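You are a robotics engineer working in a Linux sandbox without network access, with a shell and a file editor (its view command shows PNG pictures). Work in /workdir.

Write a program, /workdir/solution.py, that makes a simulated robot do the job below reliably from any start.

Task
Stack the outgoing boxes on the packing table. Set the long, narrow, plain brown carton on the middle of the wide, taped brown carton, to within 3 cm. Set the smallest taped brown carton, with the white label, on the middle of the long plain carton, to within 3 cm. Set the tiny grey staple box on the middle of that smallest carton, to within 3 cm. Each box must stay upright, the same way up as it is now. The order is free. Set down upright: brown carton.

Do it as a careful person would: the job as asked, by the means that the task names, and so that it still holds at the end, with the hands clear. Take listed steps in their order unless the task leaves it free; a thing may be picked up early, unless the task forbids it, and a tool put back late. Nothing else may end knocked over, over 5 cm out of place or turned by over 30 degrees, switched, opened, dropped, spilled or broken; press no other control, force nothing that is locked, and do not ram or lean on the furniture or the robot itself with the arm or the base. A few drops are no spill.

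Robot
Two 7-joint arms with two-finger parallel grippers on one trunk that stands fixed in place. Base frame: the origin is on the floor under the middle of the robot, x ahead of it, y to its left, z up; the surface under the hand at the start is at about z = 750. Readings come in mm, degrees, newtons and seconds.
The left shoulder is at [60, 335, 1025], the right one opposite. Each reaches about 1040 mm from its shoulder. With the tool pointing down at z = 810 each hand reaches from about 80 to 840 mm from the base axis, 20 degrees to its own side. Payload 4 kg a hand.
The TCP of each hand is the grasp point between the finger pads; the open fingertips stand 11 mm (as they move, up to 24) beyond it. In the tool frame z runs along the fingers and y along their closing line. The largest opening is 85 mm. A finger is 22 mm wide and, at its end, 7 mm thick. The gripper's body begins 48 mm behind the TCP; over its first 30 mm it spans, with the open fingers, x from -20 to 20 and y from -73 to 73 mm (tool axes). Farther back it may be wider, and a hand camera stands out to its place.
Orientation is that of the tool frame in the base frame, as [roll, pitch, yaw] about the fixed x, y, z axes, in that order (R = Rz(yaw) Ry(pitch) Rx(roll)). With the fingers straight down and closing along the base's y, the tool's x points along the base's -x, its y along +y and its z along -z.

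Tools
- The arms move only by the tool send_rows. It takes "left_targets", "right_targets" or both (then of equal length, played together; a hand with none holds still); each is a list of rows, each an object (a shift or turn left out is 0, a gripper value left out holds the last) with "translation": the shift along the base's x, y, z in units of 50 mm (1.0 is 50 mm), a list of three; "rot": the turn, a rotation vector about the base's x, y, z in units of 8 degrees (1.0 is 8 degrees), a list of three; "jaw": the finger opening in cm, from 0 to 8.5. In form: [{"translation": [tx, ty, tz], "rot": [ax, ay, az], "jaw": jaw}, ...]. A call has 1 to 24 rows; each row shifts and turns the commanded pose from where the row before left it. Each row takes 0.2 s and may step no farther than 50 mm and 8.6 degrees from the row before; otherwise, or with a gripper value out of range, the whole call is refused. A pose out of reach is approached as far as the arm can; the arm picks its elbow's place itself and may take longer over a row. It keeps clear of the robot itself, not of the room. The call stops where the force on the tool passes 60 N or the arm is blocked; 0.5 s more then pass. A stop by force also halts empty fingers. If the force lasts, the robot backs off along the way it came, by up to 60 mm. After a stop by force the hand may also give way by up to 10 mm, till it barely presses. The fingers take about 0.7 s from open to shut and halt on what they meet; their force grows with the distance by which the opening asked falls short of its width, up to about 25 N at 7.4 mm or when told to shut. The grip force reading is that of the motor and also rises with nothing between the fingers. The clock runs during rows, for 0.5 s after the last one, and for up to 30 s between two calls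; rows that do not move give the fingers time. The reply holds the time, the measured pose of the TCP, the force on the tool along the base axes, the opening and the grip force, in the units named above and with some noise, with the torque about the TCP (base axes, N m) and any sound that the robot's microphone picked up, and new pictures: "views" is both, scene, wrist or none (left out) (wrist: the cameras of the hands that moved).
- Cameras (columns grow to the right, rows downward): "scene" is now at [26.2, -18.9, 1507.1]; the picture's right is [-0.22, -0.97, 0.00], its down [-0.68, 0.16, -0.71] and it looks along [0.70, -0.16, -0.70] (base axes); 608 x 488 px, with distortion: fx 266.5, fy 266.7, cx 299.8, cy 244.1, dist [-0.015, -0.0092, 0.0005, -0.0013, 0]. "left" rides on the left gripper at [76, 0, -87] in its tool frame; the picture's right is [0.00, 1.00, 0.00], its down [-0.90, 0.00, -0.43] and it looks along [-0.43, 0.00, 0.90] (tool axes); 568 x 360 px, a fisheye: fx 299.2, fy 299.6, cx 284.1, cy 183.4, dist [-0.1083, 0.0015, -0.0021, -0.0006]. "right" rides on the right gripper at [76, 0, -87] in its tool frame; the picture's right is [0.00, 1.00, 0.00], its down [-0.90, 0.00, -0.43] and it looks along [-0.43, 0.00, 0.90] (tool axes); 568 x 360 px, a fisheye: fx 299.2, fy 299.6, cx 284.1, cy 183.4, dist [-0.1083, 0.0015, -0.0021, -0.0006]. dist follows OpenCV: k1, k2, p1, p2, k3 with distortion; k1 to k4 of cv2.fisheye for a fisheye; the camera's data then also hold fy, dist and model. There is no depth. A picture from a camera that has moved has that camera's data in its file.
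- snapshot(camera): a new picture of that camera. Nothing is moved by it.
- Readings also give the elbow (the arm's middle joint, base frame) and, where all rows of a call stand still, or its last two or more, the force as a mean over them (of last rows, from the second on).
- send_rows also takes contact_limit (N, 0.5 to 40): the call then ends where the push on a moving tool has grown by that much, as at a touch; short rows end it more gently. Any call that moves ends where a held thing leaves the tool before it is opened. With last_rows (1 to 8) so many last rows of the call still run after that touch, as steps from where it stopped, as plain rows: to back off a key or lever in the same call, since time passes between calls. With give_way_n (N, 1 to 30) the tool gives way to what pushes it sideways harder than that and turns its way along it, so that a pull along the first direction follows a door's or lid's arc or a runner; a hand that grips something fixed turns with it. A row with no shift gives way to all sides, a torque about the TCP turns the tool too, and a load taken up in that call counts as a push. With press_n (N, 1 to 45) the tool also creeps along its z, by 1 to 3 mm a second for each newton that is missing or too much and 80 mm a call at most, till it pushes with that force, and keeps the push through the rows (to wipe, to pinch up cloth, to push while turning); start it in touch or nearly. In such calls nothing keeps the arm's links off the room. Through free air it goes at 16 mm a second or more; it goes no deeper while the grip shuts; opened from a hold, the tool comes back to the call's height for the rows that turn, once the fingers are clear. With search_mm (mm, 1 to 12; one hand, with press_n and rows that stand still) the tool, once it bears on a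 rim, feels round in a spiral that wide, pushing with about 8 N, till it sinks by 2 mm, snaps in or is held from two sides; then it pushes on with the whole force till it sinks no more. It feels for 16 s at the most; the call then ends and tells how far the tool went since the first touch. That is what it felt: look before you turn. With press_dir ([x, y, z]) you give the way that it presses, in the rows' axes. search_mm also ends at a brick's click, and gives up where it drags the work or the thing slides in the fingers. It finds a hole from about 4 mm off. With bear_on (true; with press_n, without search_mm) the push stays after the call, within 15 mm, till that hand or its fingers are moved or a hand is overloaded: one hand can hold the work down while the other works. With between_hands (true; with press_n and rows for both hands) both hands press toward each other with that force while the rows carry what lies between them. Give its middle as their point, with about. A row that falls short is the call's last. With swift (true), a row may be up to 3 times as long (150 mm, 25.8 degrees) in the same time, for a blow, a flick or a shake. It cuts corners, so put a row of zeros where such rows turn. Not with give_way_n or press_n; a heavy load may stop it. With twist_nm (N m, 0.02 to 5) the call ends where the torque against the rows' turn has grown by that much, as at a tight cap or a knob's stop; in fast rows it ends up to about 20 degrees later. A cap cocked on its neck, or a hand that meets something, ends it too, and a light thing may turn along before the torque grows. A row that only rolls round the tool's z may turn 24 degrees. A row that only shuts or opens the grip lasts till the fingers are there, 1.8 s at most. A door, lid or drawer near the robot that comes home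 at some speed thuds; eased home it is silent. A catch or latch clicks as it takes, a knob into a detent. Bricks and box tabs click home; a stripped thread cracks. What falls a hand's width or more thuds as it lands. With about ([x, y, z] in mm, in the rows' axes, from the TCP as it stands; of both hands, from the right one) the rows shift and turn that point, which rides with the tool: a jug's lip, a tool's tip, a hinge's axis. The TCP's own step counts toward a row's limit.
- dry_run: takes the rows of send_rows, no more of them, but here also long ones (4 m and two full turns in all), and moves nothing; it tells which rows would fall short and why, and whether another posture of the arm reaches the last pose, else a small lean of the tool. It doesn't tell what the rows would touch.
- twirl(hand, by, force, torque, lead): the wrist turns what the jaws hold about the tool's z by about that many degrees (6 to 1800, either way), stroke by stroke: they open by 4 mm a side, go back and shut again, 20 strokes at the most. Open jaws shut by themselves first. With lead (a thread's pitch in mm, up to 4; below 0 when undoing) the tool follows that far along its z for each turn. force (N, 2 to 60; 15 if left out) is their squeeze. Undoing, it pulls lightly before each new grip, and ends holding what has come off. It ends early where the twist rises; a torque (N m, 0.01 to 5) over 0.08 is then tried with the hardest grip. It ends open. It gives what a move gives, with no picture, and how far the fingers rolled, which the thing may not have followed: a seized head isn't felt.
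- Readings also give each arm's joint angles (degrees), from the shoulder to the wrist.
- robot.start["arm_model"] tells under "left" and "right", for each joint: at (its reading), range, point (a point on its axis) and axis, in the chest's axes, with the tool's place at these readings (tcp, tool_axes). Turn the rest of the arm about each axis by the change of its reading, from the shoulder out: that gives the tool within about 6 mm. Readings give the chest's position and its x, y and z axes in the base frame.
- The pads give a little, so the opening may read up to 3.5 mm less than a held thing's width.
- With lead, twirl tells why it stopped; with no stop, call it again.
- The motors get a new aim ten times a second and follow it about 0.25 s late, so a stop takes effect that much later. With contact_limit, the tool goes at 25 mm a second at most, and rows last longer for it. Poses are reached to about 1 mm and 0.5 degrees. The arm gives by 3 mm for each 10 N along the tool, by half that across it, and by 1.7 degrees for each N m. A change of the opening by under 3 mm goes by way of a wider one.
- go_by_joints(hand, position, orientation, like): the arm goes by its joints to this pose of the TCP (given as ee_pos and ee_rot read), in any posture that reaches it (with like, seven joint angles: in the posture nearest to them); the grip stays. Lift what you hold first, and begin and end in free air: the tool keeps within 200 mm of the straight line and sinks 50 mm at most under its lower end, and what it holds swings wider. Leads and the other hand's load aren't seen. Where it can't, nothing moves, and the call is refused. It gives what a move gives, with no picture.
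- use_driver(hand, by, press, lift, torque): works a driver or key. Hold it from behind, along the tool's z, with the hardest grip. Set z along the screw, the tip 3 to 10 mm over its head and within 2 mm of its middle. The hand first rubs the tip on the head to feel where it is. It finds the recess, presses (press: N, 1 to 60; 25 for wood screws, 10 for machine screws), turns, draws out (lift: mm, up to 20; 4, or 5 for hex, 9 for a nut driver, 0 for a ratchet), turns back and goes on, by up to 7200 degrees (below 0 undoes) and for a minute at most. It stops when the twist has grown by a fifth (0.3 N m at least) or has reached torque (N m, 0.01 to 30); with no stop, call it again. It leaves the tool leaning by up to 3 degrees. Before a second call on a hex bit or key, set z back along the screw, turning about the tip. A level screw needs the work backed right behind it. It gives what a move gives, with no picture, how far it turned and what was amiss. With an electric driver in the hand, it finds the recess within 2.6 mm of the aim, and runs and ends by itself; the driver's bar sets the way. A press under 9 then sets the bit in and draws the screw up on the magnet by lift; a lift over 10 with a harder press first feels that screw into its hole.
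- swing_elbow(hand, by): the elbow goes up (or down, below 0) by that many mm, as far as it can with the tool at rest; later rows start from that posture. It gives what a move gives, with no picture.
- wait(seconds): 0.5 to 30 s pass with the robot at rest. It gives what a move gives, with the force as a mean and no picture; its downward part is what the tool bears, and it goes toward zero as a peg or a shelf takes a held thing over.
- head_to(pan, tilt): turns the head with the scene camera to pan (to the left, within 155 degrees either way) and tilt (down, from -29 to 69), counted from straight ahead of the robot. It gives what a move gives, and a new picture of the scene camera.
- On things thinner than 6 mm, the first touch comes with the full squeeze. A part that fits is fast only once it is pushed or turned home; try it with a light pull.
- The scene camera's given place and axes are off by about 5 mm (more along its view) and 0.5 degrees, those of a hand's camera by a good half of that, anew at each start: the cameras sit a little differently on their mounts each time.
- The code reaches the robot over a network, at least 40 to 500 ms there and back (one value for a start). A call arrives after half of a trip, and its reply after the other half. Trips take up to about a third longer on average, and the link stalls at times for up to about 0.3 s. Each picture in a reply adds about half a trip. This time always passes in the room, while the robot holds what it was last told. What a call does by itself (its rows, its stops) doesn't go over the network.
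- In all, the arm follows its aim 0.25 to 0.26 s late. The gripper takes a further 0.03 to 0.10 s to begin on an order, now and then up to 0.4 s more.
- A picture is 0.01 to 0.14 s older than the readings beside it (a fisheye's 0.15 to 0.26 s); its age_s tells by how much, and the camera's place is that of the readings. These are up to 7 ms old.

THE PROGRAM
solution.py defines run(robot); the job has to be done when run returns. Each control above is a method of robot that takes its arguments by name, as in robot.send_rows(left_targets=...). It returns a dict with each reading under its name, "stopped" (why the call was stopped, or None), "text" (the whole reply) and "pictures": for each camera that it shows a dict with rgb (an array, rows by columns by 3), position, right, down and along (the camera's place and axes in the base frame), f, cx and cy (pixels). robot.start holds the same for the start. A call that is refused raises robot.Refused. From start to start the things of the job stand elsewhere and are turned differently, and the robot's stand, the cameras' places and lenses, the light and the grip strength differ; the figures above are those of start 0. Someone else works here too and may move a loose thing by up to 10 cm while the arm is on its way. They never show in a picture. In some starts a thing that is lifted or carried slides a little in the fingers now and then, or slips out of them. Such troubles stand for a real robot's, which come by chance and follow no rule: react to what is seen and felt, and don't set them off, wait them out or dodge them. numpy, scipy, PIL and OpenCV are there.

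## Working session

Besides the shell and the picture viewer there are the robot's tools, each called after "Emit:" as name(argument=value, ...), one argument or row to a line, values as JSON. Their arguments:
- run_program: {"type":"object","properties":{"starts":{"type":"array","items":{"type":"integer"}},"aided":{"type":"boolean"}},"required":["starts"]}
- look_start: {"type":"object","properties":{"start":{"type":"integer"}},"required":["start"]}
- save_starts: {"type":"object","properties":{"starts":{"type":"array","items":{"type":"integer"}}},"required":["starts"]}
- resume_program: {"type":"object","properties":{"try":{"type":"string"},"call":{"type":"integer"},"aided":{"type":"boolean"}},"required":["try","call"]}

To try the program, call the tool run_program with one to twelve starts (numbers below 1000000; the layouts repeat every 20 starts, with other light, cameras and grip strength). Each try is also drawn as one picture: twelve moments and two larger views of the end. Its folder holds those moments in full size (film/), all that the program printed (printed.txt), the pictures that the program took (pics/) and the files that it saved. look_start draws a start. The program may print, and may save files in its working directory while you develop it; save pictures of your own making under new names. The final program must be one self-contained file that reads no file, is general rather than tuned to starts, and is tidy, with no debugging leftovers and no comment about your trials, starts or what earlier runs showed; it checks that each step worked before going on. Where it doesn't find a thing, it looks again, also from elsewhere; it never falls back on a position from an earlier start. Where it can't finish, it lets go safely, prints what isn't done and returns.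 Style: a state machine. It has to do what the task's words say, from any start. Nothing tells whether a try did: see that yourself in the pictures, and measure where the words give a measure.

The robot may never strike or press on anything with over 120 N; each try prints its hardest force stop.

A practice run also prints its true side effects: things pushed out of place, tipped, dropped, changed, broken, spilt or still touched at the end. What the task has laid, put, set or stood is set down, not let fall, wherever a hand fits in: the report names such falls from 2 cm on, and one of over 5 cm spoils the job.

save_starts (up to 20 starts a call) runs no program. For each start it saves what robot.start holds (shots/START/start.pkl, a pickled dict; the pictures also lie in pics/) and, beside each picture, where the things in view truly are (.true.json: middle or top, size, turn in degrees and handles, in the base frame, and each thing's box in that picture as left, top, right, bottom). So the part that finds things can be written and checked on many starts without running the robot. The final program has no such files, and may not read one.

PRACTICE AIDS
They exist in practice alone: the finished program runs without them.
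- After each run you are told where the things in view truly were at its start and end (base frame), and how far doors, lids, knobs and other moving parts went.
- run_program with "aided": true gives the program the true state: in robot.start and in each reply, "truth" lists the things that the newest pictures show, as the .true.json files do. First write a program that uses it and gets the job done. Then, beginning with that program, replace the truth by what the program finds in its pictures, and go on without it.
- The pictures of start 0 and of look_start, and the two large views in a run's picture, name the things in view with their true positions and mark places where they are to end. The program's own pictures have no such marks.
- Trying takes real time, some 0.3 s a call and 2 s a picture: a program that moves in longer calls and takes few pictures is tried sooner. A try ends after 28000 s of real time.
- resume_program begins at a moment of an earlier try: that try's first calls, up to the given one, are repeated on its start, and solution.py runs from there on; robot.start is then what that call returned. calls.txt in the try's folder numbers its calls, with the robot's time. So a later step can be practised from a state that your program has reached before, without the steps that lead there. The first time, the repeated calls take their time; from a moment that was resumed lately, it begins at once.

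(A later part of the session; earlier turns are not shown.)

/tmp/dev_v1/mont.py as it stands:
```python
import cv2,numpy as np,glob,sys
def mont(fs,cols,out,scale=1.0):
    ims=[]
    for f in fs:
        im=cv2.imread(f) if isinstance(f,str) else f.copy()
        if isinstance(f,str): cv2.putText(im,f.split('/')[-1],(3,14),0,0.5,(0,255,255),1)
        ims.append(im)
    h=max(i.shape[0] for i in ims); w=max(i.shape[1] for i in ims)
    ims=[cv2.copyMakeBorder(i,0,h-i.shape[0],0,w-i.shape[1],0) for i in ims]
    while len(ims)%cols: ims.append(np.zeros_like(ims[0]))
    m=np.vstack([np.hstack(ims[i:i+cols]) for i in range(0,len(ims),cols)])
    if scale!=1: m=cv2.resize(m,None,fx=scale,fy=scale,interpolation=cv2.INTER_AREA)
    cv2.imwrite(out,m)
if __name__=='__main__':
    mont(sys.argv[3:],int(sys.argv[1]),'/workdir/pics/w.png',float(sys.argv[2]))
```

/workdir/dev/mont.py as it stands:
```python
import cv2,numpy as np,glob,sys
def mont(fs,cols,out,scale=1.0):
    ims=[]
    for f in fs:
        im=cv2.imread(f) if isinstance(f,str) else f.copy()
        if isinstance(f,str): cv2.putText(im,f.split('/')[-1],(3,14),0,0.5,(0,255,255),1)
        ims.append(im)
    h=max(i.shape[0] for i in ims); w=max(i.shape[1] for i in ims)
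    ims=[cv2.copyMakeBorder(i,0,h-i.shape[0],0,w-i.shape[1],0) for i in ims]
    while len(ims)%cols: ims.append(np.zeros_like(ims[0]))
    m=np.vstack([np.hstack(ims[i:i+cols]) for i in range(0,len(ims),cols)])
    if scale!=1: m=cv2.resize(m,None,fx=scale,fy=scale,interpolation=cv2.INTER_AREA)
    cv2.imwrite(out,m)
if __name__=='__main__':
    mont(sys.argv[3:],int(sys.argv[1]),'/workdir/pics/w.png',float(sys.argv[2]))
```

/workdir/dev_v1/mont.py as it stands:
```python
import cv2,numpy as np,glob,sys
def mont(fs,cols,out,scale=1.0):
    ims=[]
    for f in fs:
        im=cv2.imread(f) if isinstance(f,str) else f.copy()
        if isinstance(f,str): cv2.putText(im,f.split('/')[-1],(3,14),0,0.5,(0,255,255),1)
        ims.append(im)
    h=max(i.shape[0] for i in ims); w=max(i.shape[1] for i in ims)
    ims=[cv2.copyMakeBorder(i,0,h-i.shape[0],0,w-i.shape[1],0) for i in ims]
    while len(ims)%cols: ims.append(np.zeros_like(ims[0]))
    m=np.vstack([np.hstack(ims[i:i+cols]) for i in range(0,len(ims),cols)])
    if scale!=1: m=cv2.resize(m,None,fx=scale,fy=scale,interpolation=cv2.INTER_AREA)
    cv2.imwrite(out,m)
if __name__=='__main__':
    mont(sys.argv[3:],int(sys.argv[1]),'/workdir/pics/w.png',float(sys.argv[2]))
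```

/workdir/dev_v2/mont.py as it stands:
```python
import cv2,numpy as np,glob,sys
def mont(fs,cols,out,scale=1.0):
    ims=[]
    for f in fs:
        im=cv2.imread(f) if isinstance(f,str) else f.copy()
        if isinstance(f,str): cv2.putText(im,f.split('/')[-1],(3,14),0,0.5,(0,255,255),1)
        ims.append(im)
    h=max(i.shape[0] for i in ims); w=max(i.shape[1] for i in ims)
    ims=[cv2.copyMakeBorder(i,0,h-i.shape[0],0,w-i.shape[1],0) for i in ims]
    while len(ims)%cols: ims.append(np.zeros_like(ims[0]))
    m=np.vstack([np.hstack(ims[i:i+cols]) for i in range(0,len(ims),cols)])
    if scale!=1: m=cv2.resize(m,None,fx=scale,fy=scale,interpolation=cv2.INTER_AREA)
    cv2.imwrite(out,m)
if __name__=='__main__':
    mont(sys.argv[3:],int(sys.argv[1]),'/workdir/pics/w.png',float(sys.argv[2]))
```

Emit:
run_program(
  starts=[700,701,702,703,704,705,706,707,708,709,710,711],
)

```text
start 700: the program ran to its end; ended at 257 s after 99 calls; force stops 0; side effects: none; picture: runs/019_start700/film.png
truly, at the start (base frame, mm): open carton middle [441.0, 166.0, 807.0], turned -90.0 degrees; labelled carton middle [581.0, -61.0, 797.0], turned 99.0 degrees; labelled carton middle [445.0, -218.0, 780.0], turned -90.0 degrees; staple box middle [814.0, -188.0, 759.0], turned 177.0 degrees; marker pen middle [660.0, -350.0, 759.0], turned -70.0 degrees
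truly, at the end (base frame, mm): open carton middle [588.0, -56.0, 902.0], turned -90.0 degrees; labelled carton middle [581.0, -61.0, 797.0], turned 99.0 degrees; labelled carton middle [589.0, -56.0, 989.0], turned -90.0 degrees; staple box middle [589.0, -58.0, 1028.0], turned 162.0 degrees
truly, parts that move: tape roll turns from 0 (shut) to 360 (open) degrees: 0 at the start, 0 to 0 on the way, 0 at the end
Done: the boxes are stacked.

start 701: the program ran to its end; ended at 239 s after 98 calls; force stops 0; side effects: none; picture: runs/019_start701/film.png
truly, at the start (base frame, mm): open carton middle [549.0, 206.0, 807.0], turned -90.0 degrees; labelled carton middle [532.0, -36.0, 797.0], turned 18.0 degrees; labelled carton middle [495.0, -280.0, 780.0], turned -90.0 degrees; staple box middle [776.0, -83.0, 759.0], turned -15.0 degrees
truly, at the end (base frame, mm): open carton middle [532.0, -34.0, 902.0], turned -90.0 degrees; labelled carton middle [532.0, -36.0, 797.0], turned 18.0 degrees; labelled carton middle [531.0, -29.0, 989.0], turned -90.0 degrees; staple box middle [531.0, -29.0, 1028.0], turned -16.0 degrees
Done: the boxes are stacked.

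start 702: the program ran to its end; ended at 354 s after 130 calls; force stops 0; side effects: none; picture: runs/019_start702/film.png
truly, at the start (base frame, mm): open carton middle [566.0, 186.0, 807.0], turned -90.0 degrees; labelled carton middle [524.0, -81.0, 797.0], turned 90.0 degrees; labelled carton middle [491.0, -269.0, 780.0], turned -90.0 degrees; staple box middle [852.0, -52.0, 759.0], turned 154.0 degrees
truly, at the end (base frame, mm): open carton middle [522.0, -83.0, 902.0], turned -90.0 degrees; labelled carton middle [524.0, -81.0, 797.0], turned 90.0 degrees; labelled carton middle [520.0, -85.0, 989.0], turned -90.0 degrees; staple box middle [521.0, -82.0, 1028.0], turned 153.0 degrees
Done: the boxes are stacked.

start 703: the program ran to its end; ended at 268 s after 99 calls; force stops 0; side effects: none; picture: runs/019_start703/film.png
truly, at the start (base frame, mm): open carton middle [470.0, 221.0, 807.0], turned -90.0 degrees; labelled carton middle [540.0, 1.0, 797.0], turned -21.0 degrees; labelled carton middle [434.0, -286.0, 780.0], turned -90.0 degrees; staple box middle [800.0, 41.0, 759.0], turned 42.0 degrees
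truly, at the end (base frame, mm): open carton middle [541.0, 0.0, 902.0], turned -90.0 degrees; labelled carton middle [540.0, 1.0, 797.0], turned -21.0 degrees; labelled carton middle [545.0, -3.0, 989.0], turned -90.0 degrees; staple box middle [542.0, -5.0, 1028.0], turned 57.0 degrees
Done: the boxes are stacked.

start 704: the program ran to its end; ended at 338 s after 129 calls; force stops 0; side effects: none; picture: runs/019_start704/film.png
truly, at the start (base frame, mm): open carton middle [568.0, 292.0, 807.0], turned -90.0 degrees; labelled carton middle [561.0, -116.0, 797.0], turned 92.0 degrees; labelled carton middle [435.0, -342.0, 780.0], turned -90.0 degrees; staple box middle [854.0, -70.0, 759.0], turned 85.0 degrees
truly, at the end (base frame, mm): open carton middle [564.0, -115.0, 902.0], turned -89.0 degrees; labelled carton middle [561.0, -116.0, 797.0], turned 92.0 degrees; labelled carton middle [569.0, -112.0, 989.0], turned -90.0 degrees; staple box middle [568.0, -111.0, 1028.0], turned 58.0 degrees
Done: the boxes are stacked.

start 705: the program ran to its end; ended at 280 s after 99 calls; force stops 0; side effects: none; picture: runs/019_start705/film.png
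truly, at the start (base frame, mm): open carton middle [386.0, 258.0, 807.0], turned -90.0 degrees; labelled carton middle [512.0, -27.0, 797.0], turned -15.0 degrees; labelled carton middle [426.0, -252.0, 780.0], turned -90.0 degrees; staple box middle [789.0, -28.0, 759.0], turned 115.0 degrees; marker pen middle [660.0, -300.0, 759.0], turned -70.0 degrees
truly, at the end (base frame, mm): open carton middle [514.0, -22.0, 902.0], turned -90.0 degrees; labelled carton middle [512.0, -27.0, 797.0], turned -15.0 degrees; labelled carton middle [511.0, -24.0, 989.0], turned -90.0 degrees; staple box middle [510.0, -24.0, 1028.0], turned 116.0 degrees
Done: the boxes are stacked.

start 706: the program ran to its end; ended at 246 s after 99 calls; force stops 0; side effects: none; picture: runs/019_start706/film.png
truly, at the start (base frame, mm): open carton middle [638.0, 416.0, 807.0], turned -90.0 degrees; labelled carton middle [563.0, 62.0, 797.0], turned -130.0 degrees; labelled carton middle [508.0, -347.0, 780.0], turned -90.0 degrees; staple box middle [776.0, -144.0, 759.0], turned 28.0 degrees
truly, at the end (base frame, mm): open carton middle [567.0, 63.0, 902.0], turned -89.0 degrees; labelled carton middle [563.0, 62.0, 797.0], turned -130.0 degrees; labelled carton middle [572.0, 70.0, 989.0], turned -90.0 degrees; staple box middle [573.0, 68.0, 1028.0], turned 26.0 degrees
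Done: the boxes are stacked.

start 707: the program ran to its end; ended at 263 s after 101 calls; force stops 0; side effects: none; picture: runs/019_start707/film.png
truly, at the start (base frame, mm): open carton middle [453.0, 359.0, 807.0], turned -90.0 degrees; labelled carton middle [551.0, 10.0, 797.0], turned 82.0 degrees; labelled carton middle [480.0, -187.0, 780.0], turned -90.0 degrees; staple box middle [734.0, -35.0, 759.0], turned 111.0 degrees
truly, at the end (base frame, mm): open carton middle [551.0, 8.0, 902.0], turned -91.0 degrees; labelled carton middle [551.0, 10.0, 797.0], turned 82.0 degrees; labelled carton middle [551.0, 10.0, 989.0], turned -90.0 degrees; staple box middle [554.0, 6.0, 1028.0], turned 110.0 degrees
Done: the boxes are stacked.

start 708: the program ran to its end; ended at 272 s after 101 calls; force stops 0; side effects: none; picture: runs/019_start708/film.png
truly, at the start (base frame, mm): open carton middle [572.0, 130.0, 807.0], turned -90.0 degrees; labelled carton middle [577.0, -167.0, 797.0], turned 86.0 degrees; labelled carton middle [423.0, -201.0, 780.0], turned -90.0 degrees; staple box middle [742.0, 51.0, 759.0], turned 5.0 degrees
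truly, at the end (base frame, mm): open carton middle [578.0, -166.0, 902.0], turned -89.0 degrees; labelled carton middle [577.0, -167.0, 797.0], turned 86.0 degrees; labelled carton middle [581.0, -169.0, 989.0], turned -90.0 degrees; staple box middle [582.0, -171.0, 1028.0], turned 5.0 degrees
Done: the boxes are stacked.

start 709: the program ran to its end; ended at 273 s after 104 calls; force stops 0; side effects: none; picture: runs/019_start709/film.png
truly, at the start (base frame, mm): open carton middle [484.0, 321.0, 807.0], turned -90.0 degrees; labelled carton middle [538.0, 57.0, 797.0], turned 91.0 degrees; labelled carton middle [510.0, -272.0, 780.0], turned -90.0 degrees; staple box middle [663.0, 10.0, 759.0], turned -21.0 degrees; marker pen middle [660.0, -350.0, 759.0], turned -70.0 degrees
truly, at the end (base frame, mm): open carton middle [541.0, 52.0, 902.0], turned -93.0 degrees; labelled carton middle [538.0, 57.0, 797.0], turned 91.0 degrees; labelled carton middle [542.0, 54.0, 989.0], turned -105.0 degrees; staple box middle [539.0, 58.0, 1028.0], turned -25.0 degrees
Done: the boxes are stacked.

start 710: the program ran to its end; ended at 283 s after 99 calls; force stops 0; side effects: none; picture: runs/019_start710/film.png
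truly, at the start (base frame, mm): open carton middle [512.0, 433.0, 807.0], turned -90.0 degrees; labelled carton middle [543.0, -20.0, 797.0], turned 18.0 degrees; labelled carton middle [513.0, -211.0, 780.0], turned -90.0 degrees; staple box middle [712.0, 45.0, 759.0], turned -166.0 degrees
truly, at the end (base frame, mm): open carton middle [547.0, -20.0, 902.0], turned -105.0 degrees; labelled carton middle [543.0, -20.0, 797.0], turned 18.0 degrees; labelled carton middle [550.0, -22.0, 989.0], turned -90.0 degrees; staple box middle [548.0, -23.0, 1028.0], turned -166.0 degrees
Done: the boxes are stacked.

start 711: the program ran to its end; ended at 309 s after 121 calls; force stops 0; side effects: none; picture: runs/019_start711/film.png
truly, at the start (base frame, mm): open carton middle [480.0, 165.0, 807.0], turned -90.0 degrees; labelled carton middle [574.0, -93.0, 797.0], turned -116.0 degrees; labelled carton middle [543.0, -337.0, 780.0], turned -90.0 degrees; staple box middle [836.0, -101.0, 759.0], turned 161.0 degrees
truly, at the end (base frame, mm): open carton middle [577.0, -91.0, 902.0], turned -89.0 degrees; labelled carton middle [574.0, -93.0, 797.0], turned -116.0 degrees; labelled carton middle [577.0, -86.0, 989.0], turned -90.0 degrees; staple box middle [577.0, -84.0, 1028.0], turned 161.0 degrees
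Done: the boxes are stacked.
```

Emit:
run_program(
  starts=[712,713,714,715,716,717,718,719,734,737,739,754],
)

```text
start 712: the program ran to its end; ended at 515 s after 177 calls; force stops 0; side effects: none; picture: runs/020_start712/film.png
truly, at the start (base frame, mm): open carton middle [397.0, 346.0, 807.0], turned -90.0 degrees; labelled carton middle [485.0, 60.0, 797.0], turned 132.0 degrees; labelled carton middle [430.0, -166.0, 780.0], turned -90.0 degrees; staple box middle [713.0, 55.0, 759.0], turned -72.0 degrees; marker pen middle [660.0, -300.0, 759.0], turned -70.0 degrees
truly, at the end (base frame, mm): open carton middle [487.0, 61.0, 902.0], turned -90.0 degrees; labelled carton middle [485.0, 60.0, 797.0], turned 132.0 degrees; labelled carton middle [485.0, 59.0, 989.0], turned -87.0 degrees; staple box middle [485.0, 53.0, 1028.0], turned -73.0 degrees
Done: the boxes are stacked.

start 713: the program ran to its end; ended at 295 s after 100 calls; force stops 0; side effects: none; picture: runs/020_start713/film.png
truly, at the start (base frame, mm): open carton middle [557.0, 382.0, 807.0], turned -90.0 degrees; labelled carton middle [633.0, -54.0, 797.0], turned 177.0 degrees; labelled carton middle [440.0, -146.0, 780.0], turned -90.0 degrees; staple box middle [735.0, 92.0, 759.0], turned 54.0 degrees
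truly, at the end (base frame, mm): open carton middle [632.0, -57.0, 902.0], turned -90.0 degrees; labelled carton middle [633.0, -54.0, 797.0], turned 177.0 degrees; labelled carton middle [636.0, -53.0, 989.0], turned -105.0 degrees; staple box middle [636.0, -53.0, 1028.0], turned 38.0 degrees
Done: the boxes are stacked.

start 714: the program ran to its end; ended at 280 s after 99 calls; force stops 0; side effects: none; picture: runs/020_start714/film.png
truly, at the start (base frame, mm): open carton middle [625.0, 386.0, 807.0], turned -90.0 degrees; labelled carton middle [673.0, -98.0, 797.0], turned -172.0 degrees; labelled carton middle [557.0, -306.0, 780.0], turned -90.0 degrees; staple box middle [854.0, -33.0, 759.0], turned -150.0 degrees
truly, at the end (base frame, mm): open carton middle [675.0, -95.0, 902.0], turned -90.0 degrees; labelled carton middle [673.0, -98.0, 797.0], turned -172.0 degrees; labelled carton middle [673.0, -96.0, 989.0], turned -135.0 degrees; staple box middle [673.0, -97.0, 1028.0], turned -167.0 degrees
Done: the boxes are stacked.

start 715: the program ran to its end; ended at 284 s after 99 calls; force stops 0; side effects: none; picture: runs/020_start715/film.png
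truly, at the start (base frame, mm): open carton middle [482.0, 391.0, 807.0], turned -90.0 degrees; labelled carton middle [639.0, -11.0, 797.0], turned -7.0 degrees; labelled carton middle [461.0, -131.0, 780.0], turned -90.0 degrees; staple box middle [824.0, -95.0, 759.0], turned -116.0 degrees
truly, at the end (base frame, mm): open carton middle [643.0, -11.0, 902.0], turned -90.0 degrees; labelled carton middle [639.0, -11.0, 797.0], turned -7.0 degrees; labelled carton middle [646.0, -12.0, 989.0], turned -121.0 degrees; staple box middle [654.0, -14.0, 1028.0], turned -139.0 degrees
Done: the boxes are stacked.

start 716: the program ran to its end; ended at 277 s after 103 calls; force stops 0; side effects: none; picture: runs/020_start716/film.png
truly, at the start (base frame, mm): open carton middle [497.0, 394.0, 807.0], turned -90.0 degrees; labelled carton middle [620.0, -71.0, 797.0], turned 10.0 degrees; labelled carton middle [523.0, -323.0, 780.0], turned -90.0 degrees; staple box middle [886.0, -71.0, 759.0], turned -63.0 degrees
truly, at the end (base frame, mm): open carton middle [621.0, -69.0, 902.0], turned -88.0 degrees; labelled carton middle [620.0, -71.0, 797.0], turned 10.0 degrees; labelled carton middle [621.0, -73.0, 989.0], turned -120.0 degrees; staple box middle [621.0, -73.0, 1028.0], turned -93.0 degrees
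Done: the boxes are stacked.

start 717: the program ran to its end; ended at 271 s after 100 calls; force stops 0; side effects: none; picture: runs/020_start717/film.png
truly, at the start (base frame, mm): open carton middle [479.0, 140.0, 807.0], turned -90.0 degrees; labelled carton middle [618.0, -171.0, 797.0], turned -167.0 degrees; labelled carton middle [587.0, -379.0, 780.0], turned -90.0 degrees; staple box middle [771.0, -131.0, 759.0], turned 27.0 degrees
truly, at the end (base frame, mm): open carton middle [622.0, -172.0, 902.0], turned -90.0 degrees; labelled carton middle [618.0, -171.0, 797.0], turned -167.0 degrees; labelled carton middle [625.0, -170.0, 989.0], turned -90.0 degrees; staple box middle [626.0, -169.0, 1028.0], turned 27.0 degrees
Done: the boxes are stacked.

start 718: the program ran to its end; ended at 263 s after 99 calls; force stops 0; side effects: none; picture: runs/020_start718/film.png
truly, at the start (base frame, mm): open carton middle [510.0, 356.0, 807.0], turned -90.0 degrees; labelled carton middle [478.0, -60.0, 797.0], turned 158.0 degrees; labelled carton middle [442.0, -343.0, 780.0], turned -90.0 degrees; staple box middle [744.0, -143.0, 759.0], turned 95.0 degrees
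truly, at the end (base frame, mm): open carton middle [479.0, -59.0, 902.0], turned -104.0 degrees; labelled carton middle [478.0, -60.0, 797.0], turned 158.0 degrees; labelled carton middle [482.0, -68.0, 989.0], turned -90.0 degrees; staple box middle [481.0, -73.0, 1028.0], turned 95.0 degrees
Done: the boxes are stacked.

start 719: the program ran to its end; ended at 256 s after 99 calls; force stops 0; side effects: none; picture: runs/020_start719/film.png
truly, at the start (base frame, mm): open carton middle [571.0, 451.0, 807.0], turned -90.0 degrees; labelled carton middle [609.0, -8.0, 797.0], turned 171.0 degrees; labelled carton middle [464.0, -243.0, 780.0], turned -90.0 degrees; staple box middle [785.0, -91.0, 759.0], turned -31.0 degrees
truly, at the end (base frame, mm): open carton middle [609.0, -5.0, 902.0], turned -90.0 degrees; labelled carton middle [609.0, -8.0, 797.0], turned 171.0 degrees; labelled carton middle [610.0, -5.0, 989.0], turned -90.0 degrees; staple box middle [612.0, -3.0, 1028.0], turned -21.0 degrees
Done: the boxes are stacked.

start 734: the program ran to its end; ended at 348 s after 130 calls; force stops 0; side effects: none; picture: runs/020_start734/film.png
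truly, at the start (base frame, mm): open carton middle [625.0, 386.0, 807.0], turned -90.0 degrees; labelled carton middle [673.0, -98.0, 797.0], turned -172.0 degrees; labelled carton middle [557.0, -306.0, 780.0], turned -90.0 degrees; staple box middle [854.0, -33.0, 759.0], turned -150.0 degrees
truly, at the end (base frame, mm): open carton middle [674.0, -98.0, 902.0], turned -93.0 degrees; labelled carton middle [673.0, -98.0, 797.0], turned -172.0 degrees; labelled carton middle [668.0, -102.0, 989.0], turned -135.0 degrees; staple box middle [667.0, -101.0, 1028.0], turned -176.0 degrees
Done: the boxes are stacked.

start 737: the program ran to its end; ended at 371 s after 152 calls; force stops 0; side effects: none; picture: runs/020_start737/film.png
truly, at the start (base frame, mm): open carton middle [479.0, 140.0, 807.0], turned -90.0 degrees; labelled carton middle [618.0, -171.0, 797.0], turned -167.0 degrees; labelled carton middle [587.0, -379.0, 780.0], turned -90.0 degrees; staple box middle [771.0, -131.0, 759.0], turned 27.0 degrees
truly, at the end (base frame, mm): open carton middle [612.0, -169.0, 902.0], turned -90.0 degrees; labelled carton middle [618.0, -171.0, 797.0], turned -167.0 degrees; labelled carton middle [617.0, -178.0, 989.0], turned -90.0 degrees; staple box middle [627.0, -181.0, 1028.0], turned 7.0 degrees
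Done: the boxes are stacked.

start 739: the program ran to its end; ended at 334 s after 126 calls; force stops 0; side effects: none; picture: runs/020_start739/film.png
truly, at the start (base frame, mm): open carton middle [571.0, 451.0, 807.0], turned -90.0 degrees; labelled carton middle [609.0, -8.0, 797.0], turned 171.0 degrees; labelled carton middle [464.0, -243.0, 780.0], turned -90.0 degrees; staple box middle [785.0, -91.0, 759.0], turned -31.0 degrees
truly, at the end (base frame, mm): open carton middle [608.0, -6.0, 902.0], turned -90.0 degrees; labelled carton middle [609.0, -8.0, 797.0], turned 171.0 degrees; labelled carton middle [610.0, -6.0, 989.0], turned -90.0 degrees; staple box middle [609.0, 2.0, 1028.0], turned -21.0 degrees
Done: the boxes are stacked.

start 754: the program ran to its end; ended at 256 s after 99 calls; force stops 0; side effects: none; picture: runs/020_start754/film.png
truly, at the start (base frame, mm): open carton middle [625.0, 386.0, 807.0], turned -90.0 degrees; labelled carton middle [673.0, -98.0, 797.0], turned -172.0 degrees; labelled carton middle [557.0, -306.0, 780.0], turned -90.0 degrees; staple box middle [854.0, -33.0, 759.0], turned -150.0 degrees
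truly, at the end (base frame, mm): open carton middle [674.0, -97.0, 902.0], turned -90.0 degrees; labelled carton middle [673.0, -98.0, 797.0], turned -172.0 degrees; labelled carton middle [671.0, -97.0, 989.0], turned -135.0 degrees; staple box middle [674.0, -98.0, 1028.0], turned -170.0 degrees
Done: the boxes are stacked.
```

```bash
cd /workdir; head -c 1500 runs/019_start702/calls.txt; ls runs | tail -14
```

```text
1 1.2 s head_to
2 5.9 s go_by_joints
3 9.7 s go_by_joints
4 9.9 s snapshot
5 10.3 s snapshot
6 10.7 s snapshot
7 44.5 s go_by_joints
8 45.8 s send_rows
9 46.0 s snapshot
10 46.4 s snapshot
11 46.8 s snapshot
12 57.4 s send_rows
13 57.6 s snapshot
14 58.1 s snapshot
15 58.5 s snapshot
16 63.6 s send_rows
17 65.2 s send_rows
18 67.9 s send_rows
19 69.2 s send_rows
20 70.8 s send_rows
21 72.9 s send_rows
22 75.6 s send_rows
23 78.0 s send_rows
24 79.3 s send_rows
25 81.2 s send_rows
26 81.4 s snapshot
27 81.8 s snapshot
28 82.2 s snapshot
29 87.2 s send_rows
30 94.8 s go_by_joints
31 95.0 s snapshot
32 95.4 s snapshot
33 95.8 s snapshot
34 121.5 s go_by_joints
35 122.6 s send_rows
36 122.8 s snapshot
37 123.2 s snapshot
38 123.6 s snapshot
39 133.5 s send_rows
40 133.7 s snapshot
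41 134.1 s snapshot
42 134.5 s snapshot
43 141.4 s send_rows
44 143.0 s send_rows
45 145.7 s send_rows
46 147.0 s send_rows
47 148.1 s send_rows
48 150.0 s send_rows
49 151.9 s send_rows
50 152.1 s snapshot
51 152.5 s snapshot
52 152.9 s snapshot
53 159.2 s send_rows
54 162.0 s send_rows
55 163.3 s send_rows
56 165.2 s send_rows
57 165.4 s snapshot
58 165.8 s snapshot
59 166.2 s snapshot
60 173.8 s send_rows
61 180.9 s go_by_joints
62 181.1 s snapshot
63 181.5 s snapshot
64 181.9 s snapshot
65 201.2 s go_by_joints
66 202.5 s send_rows
67 202.7 s snapshot
68 203.1 s snapshot
69 203.5 s snapshot
70 213.1 s send_rows
71 213.3 s snapshot
72 213.7 s snapshot
73 214.1 s snapshot
74 221.4 s send_rows
75 224.1 019_start710
019_start711
020_start712
020_start713
020_start714
020_start715
020_start716
020_start717
020_start718
020_start719
020_start734
020_start737
020_start739
020_start754
```

```bash
cd /workdir; cp solution.py /tmp/solution_final.py; md5sum solution.py runs/019_start700/solution.py runs/020_start754/solution.py; cat runs/020_start712/pics/005_left.json 2>/dev/null | head -c 600; echo; ls runs/020_start712/pics | head -20; cat > dev/w7.py <<'EOF'
import sys,json,glob,numpy as np
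for r in sys.argv[1:]:
    calls=[l.split() for l in open(r+'/calls.txt')]
    print('==',r); line=''; t0=0; i=0
    while i<len(calls):
        n,t,_,k=calls[i][:4]; t=float(t)
        if k=='snapshot':
            pos={}
            for c in ('left','right'):
                for j in range(int(n),int(n)+5):
                    f=glob.glob(f'{r}/pics/{j:03d}_{c}.json')
                    if f: pos[c]=np.round(json.load(open(f[0]))['position']).astype(int); break
            away=[f'{c[0]}{p.tolist()}' for c,p in pos.items() if p[2]<1230 or abs(abs(p[1])-390)>80]
            print('  %3s %-52s look %s'%(n,line,' '.join(away) or 'HOME')); line=''; i+=3; t0=float(calls[i-1][1]); continue
        line+='%s%.1f '%(k[0],t-t0); t0=t; i+=1
EOF
python3 dev/w7.py runs/019_start702 runs/019_start704 runs/019_start711 runs/020_start712 runs/020_start734 runs/020_start737 runs/020_start739
```

```text
3346c31ca2d0835c7c5c3efb5de88844  solution.py
3346c31ca2d0835c7c5c3efb5de88844  runs/019_start700/solution.py
3346c31ca2d0835c7c5c3efb5de88844  runs/020_start754/solution.py

000_left.json
000_left.png
000_right.json
000_right.png
000_scene.json
000_scene.png
001_scene.json
001_scene.png
005_scene.json
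005_scene.png
006_left.json
006_left.png
007_right.json
007_right.png
011_scene.json
011_scene.png
012_left.json
012_left.png
013_right.json
013_right.png
== runs/019_start702
    4 h1.2 g4.7 g3.8                                       look HOME
    9 g33.8 s1.3                                           look l[798, -20, 1089]
   13 s10.6                                                look l[829, -34, 948]
   26 s5.1 s1.6 s2.7 s1.3 s1.6 s2.1 s2.7 s2.4 s1.3 s1.9    look HOME
   31 s5.0 g7.6                                            look l[472, -249, 1036]
   36 g25.7 s1.1                                           look HOME
   40 s9.9                                                 look HOME
   50 s6.9 s1.6 s2.7 s1.3 s1.1 s1.9 s1.9                   look r[705, -292, 918]
   57 s6.3 s2.8 s1.3 s1.9                                  look HOME
   62 s7.6 g7.1                                            look r[576, -308, 940]
   67 g19.3 s1.3                                           look HOME
   71 s9.6                                                 look r[586, -314, 976]
   80 s7.3 s2.7 s2.7 s1.5 s2.5 s2.7                        look l[581, 470, 975]
   87 s4.7 s2.9 s1.3 s2.1                                  look l[580, 472, 862]
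   92 s6.2 g3.4                                            look HOME
   97 g22.6 s1.1                                           look l[570, 114, 987]
  101 s15.9                                                look l[538, 205, 957]
  111 s6.2 s1.8 s2.7 s1.1 s1.1 s2.9 s2.3                   look HOME
  116 s4.1 s1.3                                            look r[492, -364, 1150]
  123 s4.0 s3.7 s1.1 s2.0                                  look HOME
  128 s5.1 g11.5                                           look HOME
== runs/019_start704
    4 h1.2 g3.8 g4.2                                       look HOME
    9 g30.3 s1.2                                           look r[807, -64, 1088]
   13 s10.0                                                look r[807, -64, 1088]
   25 s5.3 s1.6 s2.6 s1.2 s1.1 s1.9 s3.5 s1.3 s1.8         look HOME
   30 s4.2 g8.2                                            look r[682, -262, 1035]
   35 g25.8 s0.8                                           look HOME
   39 s10.4                                                look HOME
   49 s5.3 s1.5 s2.6 s1.2 s1.1 s1.9 s2.8                   look r[636, -371, 897]
   56 s4.5 s2.6 s1.2 s1.9                                  look HOME
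   61 s6.1 g9.9                                            look r[376, -432, 926]
   66 g20.4 s1.3                                           look r[366, -450, 961]
   70 s9.2                                                 look r[366, -450, 961]
   79 s5.1 s2.7 s2.6 s1.4 s2.1 s3.4                        look l[580, 576, 974]
   84 s4.6 s1.3                                            look l[581, 577, 861]
   91 s5.3 s2.8 s1.3 s2.1                                  look l[604, 82, 984]
   96 s5.4 g3.5                                            look l[621, 53, 985]
  101 g24.1 s1.2                                           look HOME
  105 s14.4                                                look l[591, 142, 957]
  115 s4.8 s1.8 s2.6 s1.1 s1.0 s2.8 s2.7                   look HOME
  122 s3.7 s3.9 s1.5 s1.8                                  look r[436, -417, 949]
  127 s6.1 g11.2                                           look HOME
== runs/019_start711
    4 h1.3 g3.9 g4.9                                       look HOME
    9 g27.8 s1.1                                           look r[796, -79, 1089]
   13 s11.0                                                look r[796, -79, 1089]
   23 s4.2 s1.6 s2.6 s1.4 s1.0 s1.7 s3.3                   look HOME
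   30 s4.3 s2.7 s1.3 s1.8                                  look r[564, -336, 983]
   35 s7.5 g7.7                                            look r[535, -332, 1009]
   40 g17.9 s1.5                                           look HOME
   44 s8.9                                                 look HOME
   53 s4.9 s2.7 s2.6 s1.2 s1.2 s2.1                        look l[489, 453, 864]
   58 s6.5 g3.5                                            look HOME
   63 g20.4 s0.9                                           look l[490, 453, 862]
   67 s9.9                                                 look HOME
   76 s5.0 s2.7 s2.6 s1.4 s2.1 s2.8                        look l[626, 460, 975]
   83 s3.7 s2.8 s1.2 s2.0                                  look l[625, 458, 861]
   88 s6.5 g3.5                                            look HOME
   93 g21.4 s1.0                                           look l[652, 88, 986]
   97 s12.9                                                look l[651, 182, 958]
  107 s5.4 s1.8 s2.5 s1.6 s0.8 s2.9 s2.7                   look HOME
  114 s4.5 s3.6 s1.0 s1.8                                  look r[549, -412, 948]
  119 s8.1 g11.2                                           look HOME
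== runs/020_start712
    4 h1.3 g4.4 g4.1                                       look HOME
    9 g35.8 s1.2                                           look l[666, 182, 1039]
   13 s10.6                                                look l[675, 165, 907]
   25 s6.7 s1.7 s2.7 s1.3 s1.2 s2.1 s2.4 s1.3 s2.1         look HOME
   30 s5.9 g12.5                                           look l[568, 36, 993]
   35 g28.9 s1.1                                           look HOME
   39 s11.5                                                look HOME
   52 s6.5 s1.6 s2.7 s1.2 s1.1 s2.2 s2.1 s2.4 s1.3 s2.0    look HOME
   57 s5.7 g6.0                                            look HOME
   62 g30.8 s1.0                                           look r[478, -153, 1031]
   66 s11.1                                                look r[478, -153, 1031]
   76 s5.3 s1.6 s2.7 s1.4 s1.1 s2.0 s2.0                   look r[597, -277, 1021]
   83 s5.7 s2.6 s1.3 s2.0                                  look r[586, -252, 887]
   88 s7.0 g8.8                                            look HOME
   93 g15.1 s1.6                                           look r[469, -271, 914]
   97 s8.5                                                 look r[479, -297, 949]
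  106 s5.7 s2.8 s2.7 s1.4 s2.2 s3.1                        look HOME
  113 s4.5 s2.8 s1.4 s2.1                                  look l[403, 631, 862]
  118 s7.0 g3.0                                            look HOME
  123 g23.0 s1.2                                           look l[527, 257, 985]
  127 s12.6                                                look HOME
  138 s5.3 s1.9 s2.7 s1.6 s1.2 s2.7 s1.2 s2.0              look HOME
  143 s5.7 g11.3                                           look r[428, -244, 1157]
  148 g22.3 s0.9                                           look r[427, -242, 950]
  152 s14.5                                                look HOME
  162 s6.1 s1.9 s2.8 s1.6 s1.2 s2.9 s2.6                   look HOME
  170 s3.8 s3.4 s1.3 s1.2 s2.0                             look r[430, -241, 1157]
  175 s6.6 g12.2                                           look r[430, -241, 949]
== runs/020_start734
    4 h1.3 g4.1 g3.9                                       look HOME
    9 g22.1 s1.4                                           look l[806, 98, 1084]
   13 s12.9                                                look l[823, 64, 918]
   25 s6.7 s1.7 s2.7 s1.2 s1.1 s2.6 s1.2 s1.4 s2.1         look HOME
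   30 s6.7 g4.0                                            look l[819, 58, 1004]
   35 g19.3 s0.9                                           look HOME
   39 s12.7                                                look HOME
   50 s8.1 s1.7 s2.6 s1.2 s1.2 s2.5 s2.1 s3.2              look HOME
   58 s5.5 s2.2 s1.4 s1.4 s2.0                             look l[520, -274, 972]
   63 s6.0 g7.3                                            look HOME
   68 g20.3 s1.2                                           look l[477, -238, 987]
   72 s9.6                                                 look HOME
   76 s6.9                                                 look HOME
   85 s6.0 s2.8 s2.7 s1.4 s2.2 s4.3                        look l[600, 664, 862]
   92 s5.1 s2.9 s1.4 s2.1                                  look l[549, 662, 863]
   97 s5.4 g3.9                                            look HOME
  102 g21.5 s1.0                                           look l[708, 99, 986]
  106 s13.0                                                look l[667, 185, 957]
  116 s5.5 s1.8 s2.7 s1.2 s1.0 s2.9 s3.3                   look HOME
  123 s4.7 s3.6 s1.2 s2.0                                  look r[558, -408, 933]
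  128 s7.1 g13.3                                           look HOME
== runs/020_start737
    4 h1.2 g4.2 g4.7                                       look HOME
    9 g23.2 s1.1                                           look r[806, -120, 1074]
   13 s12.0                                                look r[806, -120, 1074]
   26 s5.5 s1.5 s2.5 s1.1 s0.8 s2.0 s1.9 s1.1 s1.2 s1.8    look HOME
   31 s5.8 g4.1                                            look r[789, -276, 1031]
   36 g22.7 s1.5                                           look HOME
   40 s11.3                                                look HOME
   52 s5.8 s1.5 s2.5 s1.7 s0.9 s1.9 s2.7 s1.1 s1.8         look HOME
   57 s4.9 g2.8                                            look HOME
   62 g23.4 s0.8                                           look r[573, -394, 1039]
   66 s10.5                                                look r[573, -394, 1039]
   76 s6.5 s1.5 s2.5 s1.7 s0.9 s1.9 s1.5                   look r[761, -342, 1048]
   83 s5.6 s2.6 s1.2 s1.7                                  look r[750, -342, 918]
   88 s7.1 g4.9                                            look HOME
   93 g19.6 s1.2                                           look r[679, -373, 941]
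   97 s9.1                                                 look HOME
  106 s6.7 s2.6 s2.5 s1.2 s2.1 s3.1                        look HOME
  113 s5.3 s2.7 s1.2 s2.0                                  look l[487, 422, 974]
  118 s5.1 g3.6                                            look HOME
  123 g20.9 s1.0                                           look l[655, 24, 983]
  127 s13.6                                                look l[655, 24, 983]
  137 s5.2 s1.8 s2.5 s1.6 s1.0 s2.7 s2.3                   look HOME
  145 s3.8 s2.9 s1.2 s1.0 s1.7                             look r[595, -463, 1157]
  150 s6.0 g10.7                                           look r[588, -453, 949]
== runs/020_start739
    4 h1.3 g3.8 g4.8                                       look HOME
    9 g29.4 s1.2                                           look r[798, -98, 1078]
   13 s10.7                                                look r[798, -98, 1078]
   26 s5.8 s1.5 s2.6 s1.1 s1.1 s2.0 s1.6 s2.2 s1.3 s1.8    look HOME
   31 s5.9 g7.7                                            look r[597, -222, 1034]
   36 g28.1 s0.8                                           look HOME
   40 s10.2                                                look HOME
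   50 s5.9 s1.5 s2.6 s1.7 s1.0 s2.0 s2.3                   look r[657, -253, 922]
   57 s5.0 s2.7 s1.0 s1.8                                  look HOME
   62 s6.4 g11.4                                           look r[430, -325, 946]
   67 g20.8 s1.2                                           look HOME
   71 s8.9                                                 look r[432, -319, 983]
   80 s6.3 s2.7 s2.5 s1.4 s2.4 s3.8                        look l[551, 731, 975]
   87 s5.6 s2.8 s1.1 s2.0                                  look l[545, 728, 863]
   92 s6.1 g3.5                                            look HOME
   97 g22.3 s1.2                                           look l[630, 189, 986]
  101 s12.2                                                look l[582, 271, 957]
  111 s4.8 s1.8 s2.6 s1.0 s1.3 s2.7 s2.6                   look HOME
  119 s3.9 s2.8 s1.2 s1.0 s1.8                             look l[465, -123, 914]
  124 s5.8 g11.3                                           look HOME
```

```bash
cd /workdir; cat > solution.py <<'EOF'
def run(robot):
    s = robot.start
    print("stopped:", s.get("stopped"))
    for h in ("left", "right"):
        print(h, s[h + "_ee_pos"], s[h + "_contact_force"], s[h + "_opening"], s[h + "_grasp_force"])
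    print([l for l in s.get("text", "").split("\n") if "heard" in l])
EOF
```

```text
(no output)
```

Emit:
resume_program(
  try="019_start702",
  call=23,
)

```text
start 702: the program ran to its end; ended at 77 s after 0 calls; force stops 0; side effects: none; picture: runs/021_start702/film.png
truly, at the start (base frame, mm): open carton middle [566.0, 186.0, 807.0], turned -90.0 degrees; labelled carton middle [524.0, -81.0, 797.0], turned 90.0 degrees; labelled carton middle [491.0, -269.0, 780.0], turned -90.0 degrees; staple box middle [852.0, -52.0, 759.0], turned 154.0 degrees
truly, at the end (base frame, mm): open carton middle [566.0, 186.0, 807.0], turned -90.0 degrees; labelled carton middle [524.0, -81.0, 797.0], turned 90.0 degrees; labelled carton middle [491.0, -269.0, 780.0], turned -90.0 degrees; staple box middle [610.0, -247.0, 759.0], turned 154.0 degrees; marker pen middle [760.0, -350.0, 759.0], turned -70.0 degrees
stopped: stopped in row 8 (left hand): the held thing left the tool; the commanded pose is now the measured one
left [492.1, -260.4, 867.6] [-0.7, 0.3, -0.3] 23.2 0.1
right [439.9, -389.9, 1200.3] [0.3, -0.2, -0.3] 85.4 0.1
[]
```

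Emit:
resume_program(
  try="019_start704",
  call=22,
)

```text
start 704: the program ran to its end; ended at 70 s after 0 calls; force stops 0; side effects: none; picture: runs/022_start704/film.png
truly, at the start (base frame, mm): open carton middle [568.0, 292.0, 807.0], turned -90.0 degrees; labelled carton middle [561.0, -116.0, 797.0], turned 92.0 degrees; labelled carton middle [435.0, -342.0, 780.0], turned -90.0 degrees; staple box middle [854.0, -70.0, 759.0], turned 85.0 degrees
truly, at the end (base frame, mm): open carton middle [568.0, 292.0, 807.0], turned -90.0 degrees; labelled carton middle [561.0, -116.0, 797.0], turned 92.0 degrees; labelled carton middle [435.0, -342.0, 780.0], turned -90.0 degrees; staple box middle [706.0, -260.0, 759.0], turned 59.0 degrees; marker pen middle [710.0, -400.0, 759.0], turned -70.0 degrees; mobile phone middle [1008.0, -256.0, 754.0], turned -102.0 degrees; written page middle [1077.0, -86.0, 756.0]
stopped: stopped in row 10 (right hand): the held thing left the tool; the commanded pose is now the measured one
left [439.8, 389.9, 1200.2] [-0.5, -0.5, -0.6] 85.5 0.1
right [690.1, -268.0, 865.5] [0.1, 0.2, 0.1] 31.5 0.0
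[]
```

Emit:
resume_program(
  try="019_start711",
  call=50,
)

```text
start 711: the program ran to its end; ended at 135 s after 0 calls; force stops 0; side effects: none; picture: runs/023_start711/film.png
truly, at the start (base frame, mm): open carton middle [480.0, 165.0, 807.0], turned -90.0 degrees; labelled carton middle [574.0, -93.0, 797.0], turned -116.0 degrees; labelled carton middle [543.0, -337.0, 780.0], turned -90.0 degrees; staple box middle [836.0, -101.0, 759.0], turned 161.0 degrees
truly, at the end (base frame, mm): open carton middle [550.0, 186.0, 807.0], turned -89.0 degrees; labelled carton middle [574.0, -93.0, 797.0], turned -116.0 degrees; labelled carton middle [543.0, -337.0, 780.0], turned -90.0 degrees; staple box middle [544.0, -335.0, 819.0], turned 161.0 degrees; front teal parcel middle [857.0, 249.0, 784.0]
stopped: None
left [478.8, 257.0, 861.9] [0.1, 0.2, 0.2] 0.0 26.9
right [439.7, -390.0, 1199.6] [-0.8, 0.3, 0.5] 61.7 0.1
[]
```

Emit:
resume_program(
  try="020_start712",
  call=22,
)

```text
start 712: the program ran to its end; ended at 79 s after 0 calls; force stops 0; side effects: none; picture: runs/024_start712/film.png
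truly, at the start (base frame, mm): open carton middle [397.0, 346.0, 807.0], turned -90.0 degrees; labelled carton middle [485.0, 60.0, 797.0], turned 132.0 degrees; labelled carton middle [430.0, -166.0, 780.0], turned -90.0 degrees; staple box middle [713.0, 55.0, 759.0], turned -72.0 degrees; marker pen middle [660.0, -300.0, 759.0], turned -70.0 degrees
truly, at the end (base frame, mm): open carton middle [397.0, 346.0, 807.0], turned -90.0 degrees; labelled carton middle [485.0, 60.0, 797.0], turned 132.0 degrees; labelled carton middle [430.0, -166.0, 780.0], turned -90.0 degrees; staple box middle [681.0, 13.0, 759.0], turned -72.0 degrees; marker pen middle [660.0, -300.0, 759.0], turned -70.0 degrees; mobile phone middle [958.0, -156.0, 754.0], turned -102.0 degrees; front teal parcel middle [807.0, 299.0, 784.0]; written page middle [1027.0, 14.0, 756.0]
stopped: stopped in row 9 (left hand): the held thing left the tool; the commanded pose is now the measured one
left [598.4, -78.3, 866.1] [-1.3, -2.5, 0.2] 20.7 0.0
right [439.9, -390.1, 1200.0] [0.3, 0.2, -0.2] 85.3 0.1
['heard: thud']
```

Emit:
resume_program(
  try="020_start712",
  call=49,
)

```text
start 712: the program ran to its end; ended at 166 s after 0 calls; force stops 0; side effects: staple box was dropped, not set down; picture: runs/025_start712/film.png
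truly, at the start (base frame, mm): open carton middle [397.0, 346.0, 807.0], turned -90.0 degrees; labelled carton middle [485.0, 60.0, 797.0], turned 132.0 degrees; labelled carton middle [430.0, -166.0, 780.0], turned -90.0 degrees; staple box middle [713.0, 55.0, 759.0], turned -72.0 degrees; marker pen middle [660.0, -300.0, 759.0], turned -70.0 degrees
truly, at the end (base frame, mm): open carton middle [397.0, 346.0, 807.0], turned -90.0 degrees; labelled carton middle [485.0, 60.0, 797.0], turned 132.0 degrees; labelled carton middle [430.0, -166.0, 780.0], turned -90.0 degrees; staple box middle [571.0, -109.0, 759.0], turned -74.0 degrees; marker pen middle [660.0, -300.0, 759.0], turned -70.0 degrees
stopped: None
left [440.0, 389.8, 1199.5] [0.1, -0.5, 0.2] 61.9 0.0
right [425.8, -168.3, 867.5] [0.3, 0.3, -0.1] 31.3 0.0
[]
```

Emit:
resume_program(
  try="020_start712",
  call=135,
)

```text
start 712: the program ran to its end; ended at 400 s after 0 calls; force stops 0; side effects: order is still touched; staple box was dropped, not set down; picture: runs/026_start712/film.png
truly, at the start (base frame, mm): open carton middle [397.0, 346.0, 807.0], turned -90.0 degrees; labelled carton middle [485.0, 60.0, 797.0], turned 132.0 degrees; labelled carton middle [430.0, -166.0, 780.0], turned -90.0 degrees; staple box middle [713.0, 55.0, 759.0], turned -72.0 degrees; marker pen middle [660.0, -300.0, 759.0], turned -70.0 degrees
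truly, at the end (base frame, mm): open carton middle [486.0, 61.0, 902.0], turned -90.0 degrees; labelled carton middle [485.0, 60.0, 797.0], turned 132.0 degrees; labelled carton middle [431.0, -170.0, 1013.0], turned -91.0 degrees; staple box middle [551.0, -113.0, 759.0], turned -75.0 degrees; marker pen middle [660.0, -300.0, 759.0], turned -70.0 degrees
stopped: None
left [439.6, 390.0, 1199.9] [0.1, -0.5, 0.2] 41.9 0.0
right [430.4, -166.7, 1042.8] [0.4, 0.3, -1.5] 68.9 18.3
[]
```

Emit:
resume_program(
  try="020_start734",
  call=22,
)

```text
start 734: the program ran to its end; ended at 67 s after 0 calls; force stops 0; side effects: none; picture: runs/027_start734/film.png
truly, at the start (base frame, mm): open carton middle [625.0, 386.0, 807.0], turned -90.0 degrees; labelled carton middle [673.0, -98.0, 797.0], turned -172.0 degrees; labelled carton middle [557.0, -306.0, 780.0], turned -90.0 degrees; staple box middle [854.0, -33.0, 759.0], turned -150.0 degrees
truly, at the end (base frame, mm): open carton middle [625.0, 386.0, 807.0], turned -90.0 degrees; labelled carton middle [673.0, -98.0, 797.0], turned -172.0 degrees; labelled carton middle [557.0, -306.0, 780.0], turned -90.0 degrees; staple box middle [853.0, -41.0, 759.0], turned -161.0 degrees; marker pen middle [760.0, -350.0, 759.0], turned -70.0 degrees; mobile phone middle [1058.0, -206.0, 754.0], turned -102.0 degrees; written page middle [1127.0, -36.0, 756.0]; order book middle [1128.0, -27.0, 756.0], turned -102.0 degrees; empty mailer bag middle [1240.0, -228.0, 805.0]; empty mailer bag middle [1241.0, -227.0, 801.0]; front teal parcel middle [907.0, 249.0, 784.0]; pen middle [1190.0, -400.0, 755.0], turned 0.0 degrees
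stopped: stopped in row 7 (left hand): the held thing left the tool; the commanded pose is now the measured one
left [843.4, -160.8, 861.6] [-1.5, -2.7, 0.0] 30.8 0.1
right [439.8, -390.5, 1200.5] [0.2, 0.2, -0.1] 85.0 0.0
['heard: thud']
```

Emit:
resume_program(
  try="020_start737",
  call=23,
)

```text
start 737: the program ran to its end; ended at 63 s after 0 calls; force stops 0; side effects: none; picture: runs/028_start737/film.png
truly, at the start (base frame, mm): open carton middle [479.0, 140.0, 807.0], turned -90.0 degrees; labelled carton middle [618.0, -171.0, 797.0], turned -167.0 degrees; labelled carton middle [587.0, -379.0, 780.0], turned -90.0 degrees; staple box middle [771.0, -131.0, 759.0], turned 27.0 degrees
truly, at the end (base frame, mm): open carton middle [479.0, 140.0, 807.0], turned -90.0 degrees; labelled carton middle [618.0, -171.0, 797.0], turned -167.0 degrees; labelled carton middle [587.0, -379.0, 780.0], turned -90.0 degrees; staple box middle [770.0, -289.0, 759.0], turned 27.0 degrees; marker pen middle [760.0, -400.0, 759.0], turned -70.0 degrees; mobile phone middle [1058.0, -256.0, 754.0], turned -102.0 degrees
stopped: stopped in row 4 (right hand): the held thing left the tool; the commanded pose is now the measured one
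left [440.0, 389.7, 1200.5] [-0.1, -0.3, 0.7] 85.2 0.0
right [739.1, -307.2, 867.3] [0.3, -0.3, 0.6] 19.6 0.1
[]
```

Emit:
resume_program(
  try="020_start737",
  call=49,
)

```text
start 737: the program ran to its end; ended at 127 s after 0 calls; force stops 0; side effects: staple box is still touched; picture: runs/029_start737/film.png
truly, at the start (base frame, mm): open carton middle [479.0, 140.0, 807.0], turned -90.0 degrees; labelled carton middle [618.0, -171.0, 797.0], turned -167.0 degrees; labelled carton middle [587.0, -379.0, 780.0], turned -90.0 degrees; staple box middle [771.0, -131.0, 759.0], turned 27.0 degrees
truly, at the end (base frame, mm): open carton middle [479.0, 140.0, 807.0], turned -90.0 degrees; labelled carton middle [618.0, -171.0, 797.0], turned -167.0 degrees; labelled carton middle [587.0, -379.0, 780.0], turned -90.0 degrees; staple box middle [590.0, -381.0, 847.0], turned 38.0 degrees; marker pen middle [760.0, -400.0, 759.0], turned -70.0 degrees
stopped: None
left [439.8, 390.0, 1200.0] [-0.2, 0.1, 0.7] 85.2 0.0
right [581.8, -387.7, 868.1] [0.0, 0.6, -0.1] 30.0 23.6
[]
```

Emit:
resume_program(
  try="020_start739",
  call=23,
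)

```text
start 739: the program ran to its end; ended at 71 s after 0 calls; force stops 0; side effects: none; picture: runs/030_start739/film.png
truly, at the start (base frame, mm): open carton middle [571.0, 451.0, 807.0], turned -90.0 degrees; labelled carton middle [609.0, -8.0, 797.0], turned 171.0 degrees; labelled carton middle [464.0, -243.0, 780.0], turned -90.0 degrees; staple box middle [785.0, -91.0, 759.0], turned -31.0 degrees
truly, at the end (base frame, mm): open carton middle [571.0, 451.0, 807.0], turned -90.0 degrees; labelled carton middle [609.0, -8.0, 797.0], turned 171.0 degrees; labelled carton middle [464.0, -243.0, 780.0], turned -90.0 degrees; staple box middle [689.0, -168.0, 759.0], turned -21.0 degrees; marker pen middle [710.0, -350.0, 759.0], turned -70.0 degrees
stopped: stopped in row 9 (right hand): the held thing left the tool; the commanded pose is now the measured one
left [440.2, 389.6, 1200.6] [0.1, -1.5, 0.0] 85.2 0.0
right [560.7, -210.8, 866.1] [-0.2, 0.3, -0.4] 18.0 0.2
[]
```

```bash
cd /workdir; cp /tmp/solution_final.py solution.py; md5sum solution.py runs/020_start754/solution.py
```

```text
3346c31ca2d0835c7c5c3efb5de88844  solution.py
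3346c31ca2d0835c7c5c3efb5de88844  runs/020_start754/solution.py
```

```bash
cd /workdir; python3 - <<'EOF'
import glob,json,cv2,numpy as np,sys
sys.path.insert(0,'dev')
from mont import mont
for r,side in (('020_start712','right'),('020_start737','right')):
    fs=sorted(glob.glob(f'runs/{r}/pics/*_scene.png'))[2:]
    ims=[]
    for k,f in enumerate(fs):
        im=cv2.imread(f)[120:320,230:490].copy(); im=cv2.resize(im,None,fx=1.35,fy=1.35,interpolation=cv2.INTER_CUBIC)
        cv2.putText(im,'look %d'%k,(3,16),0,0.55,(0,255,255),2); ims.append(im)
    print(r,len(ims)); mont(ims,6,f'pics/seq_{r}.png')
EOF
```

```text
020_start712 28
020_start737 24
```

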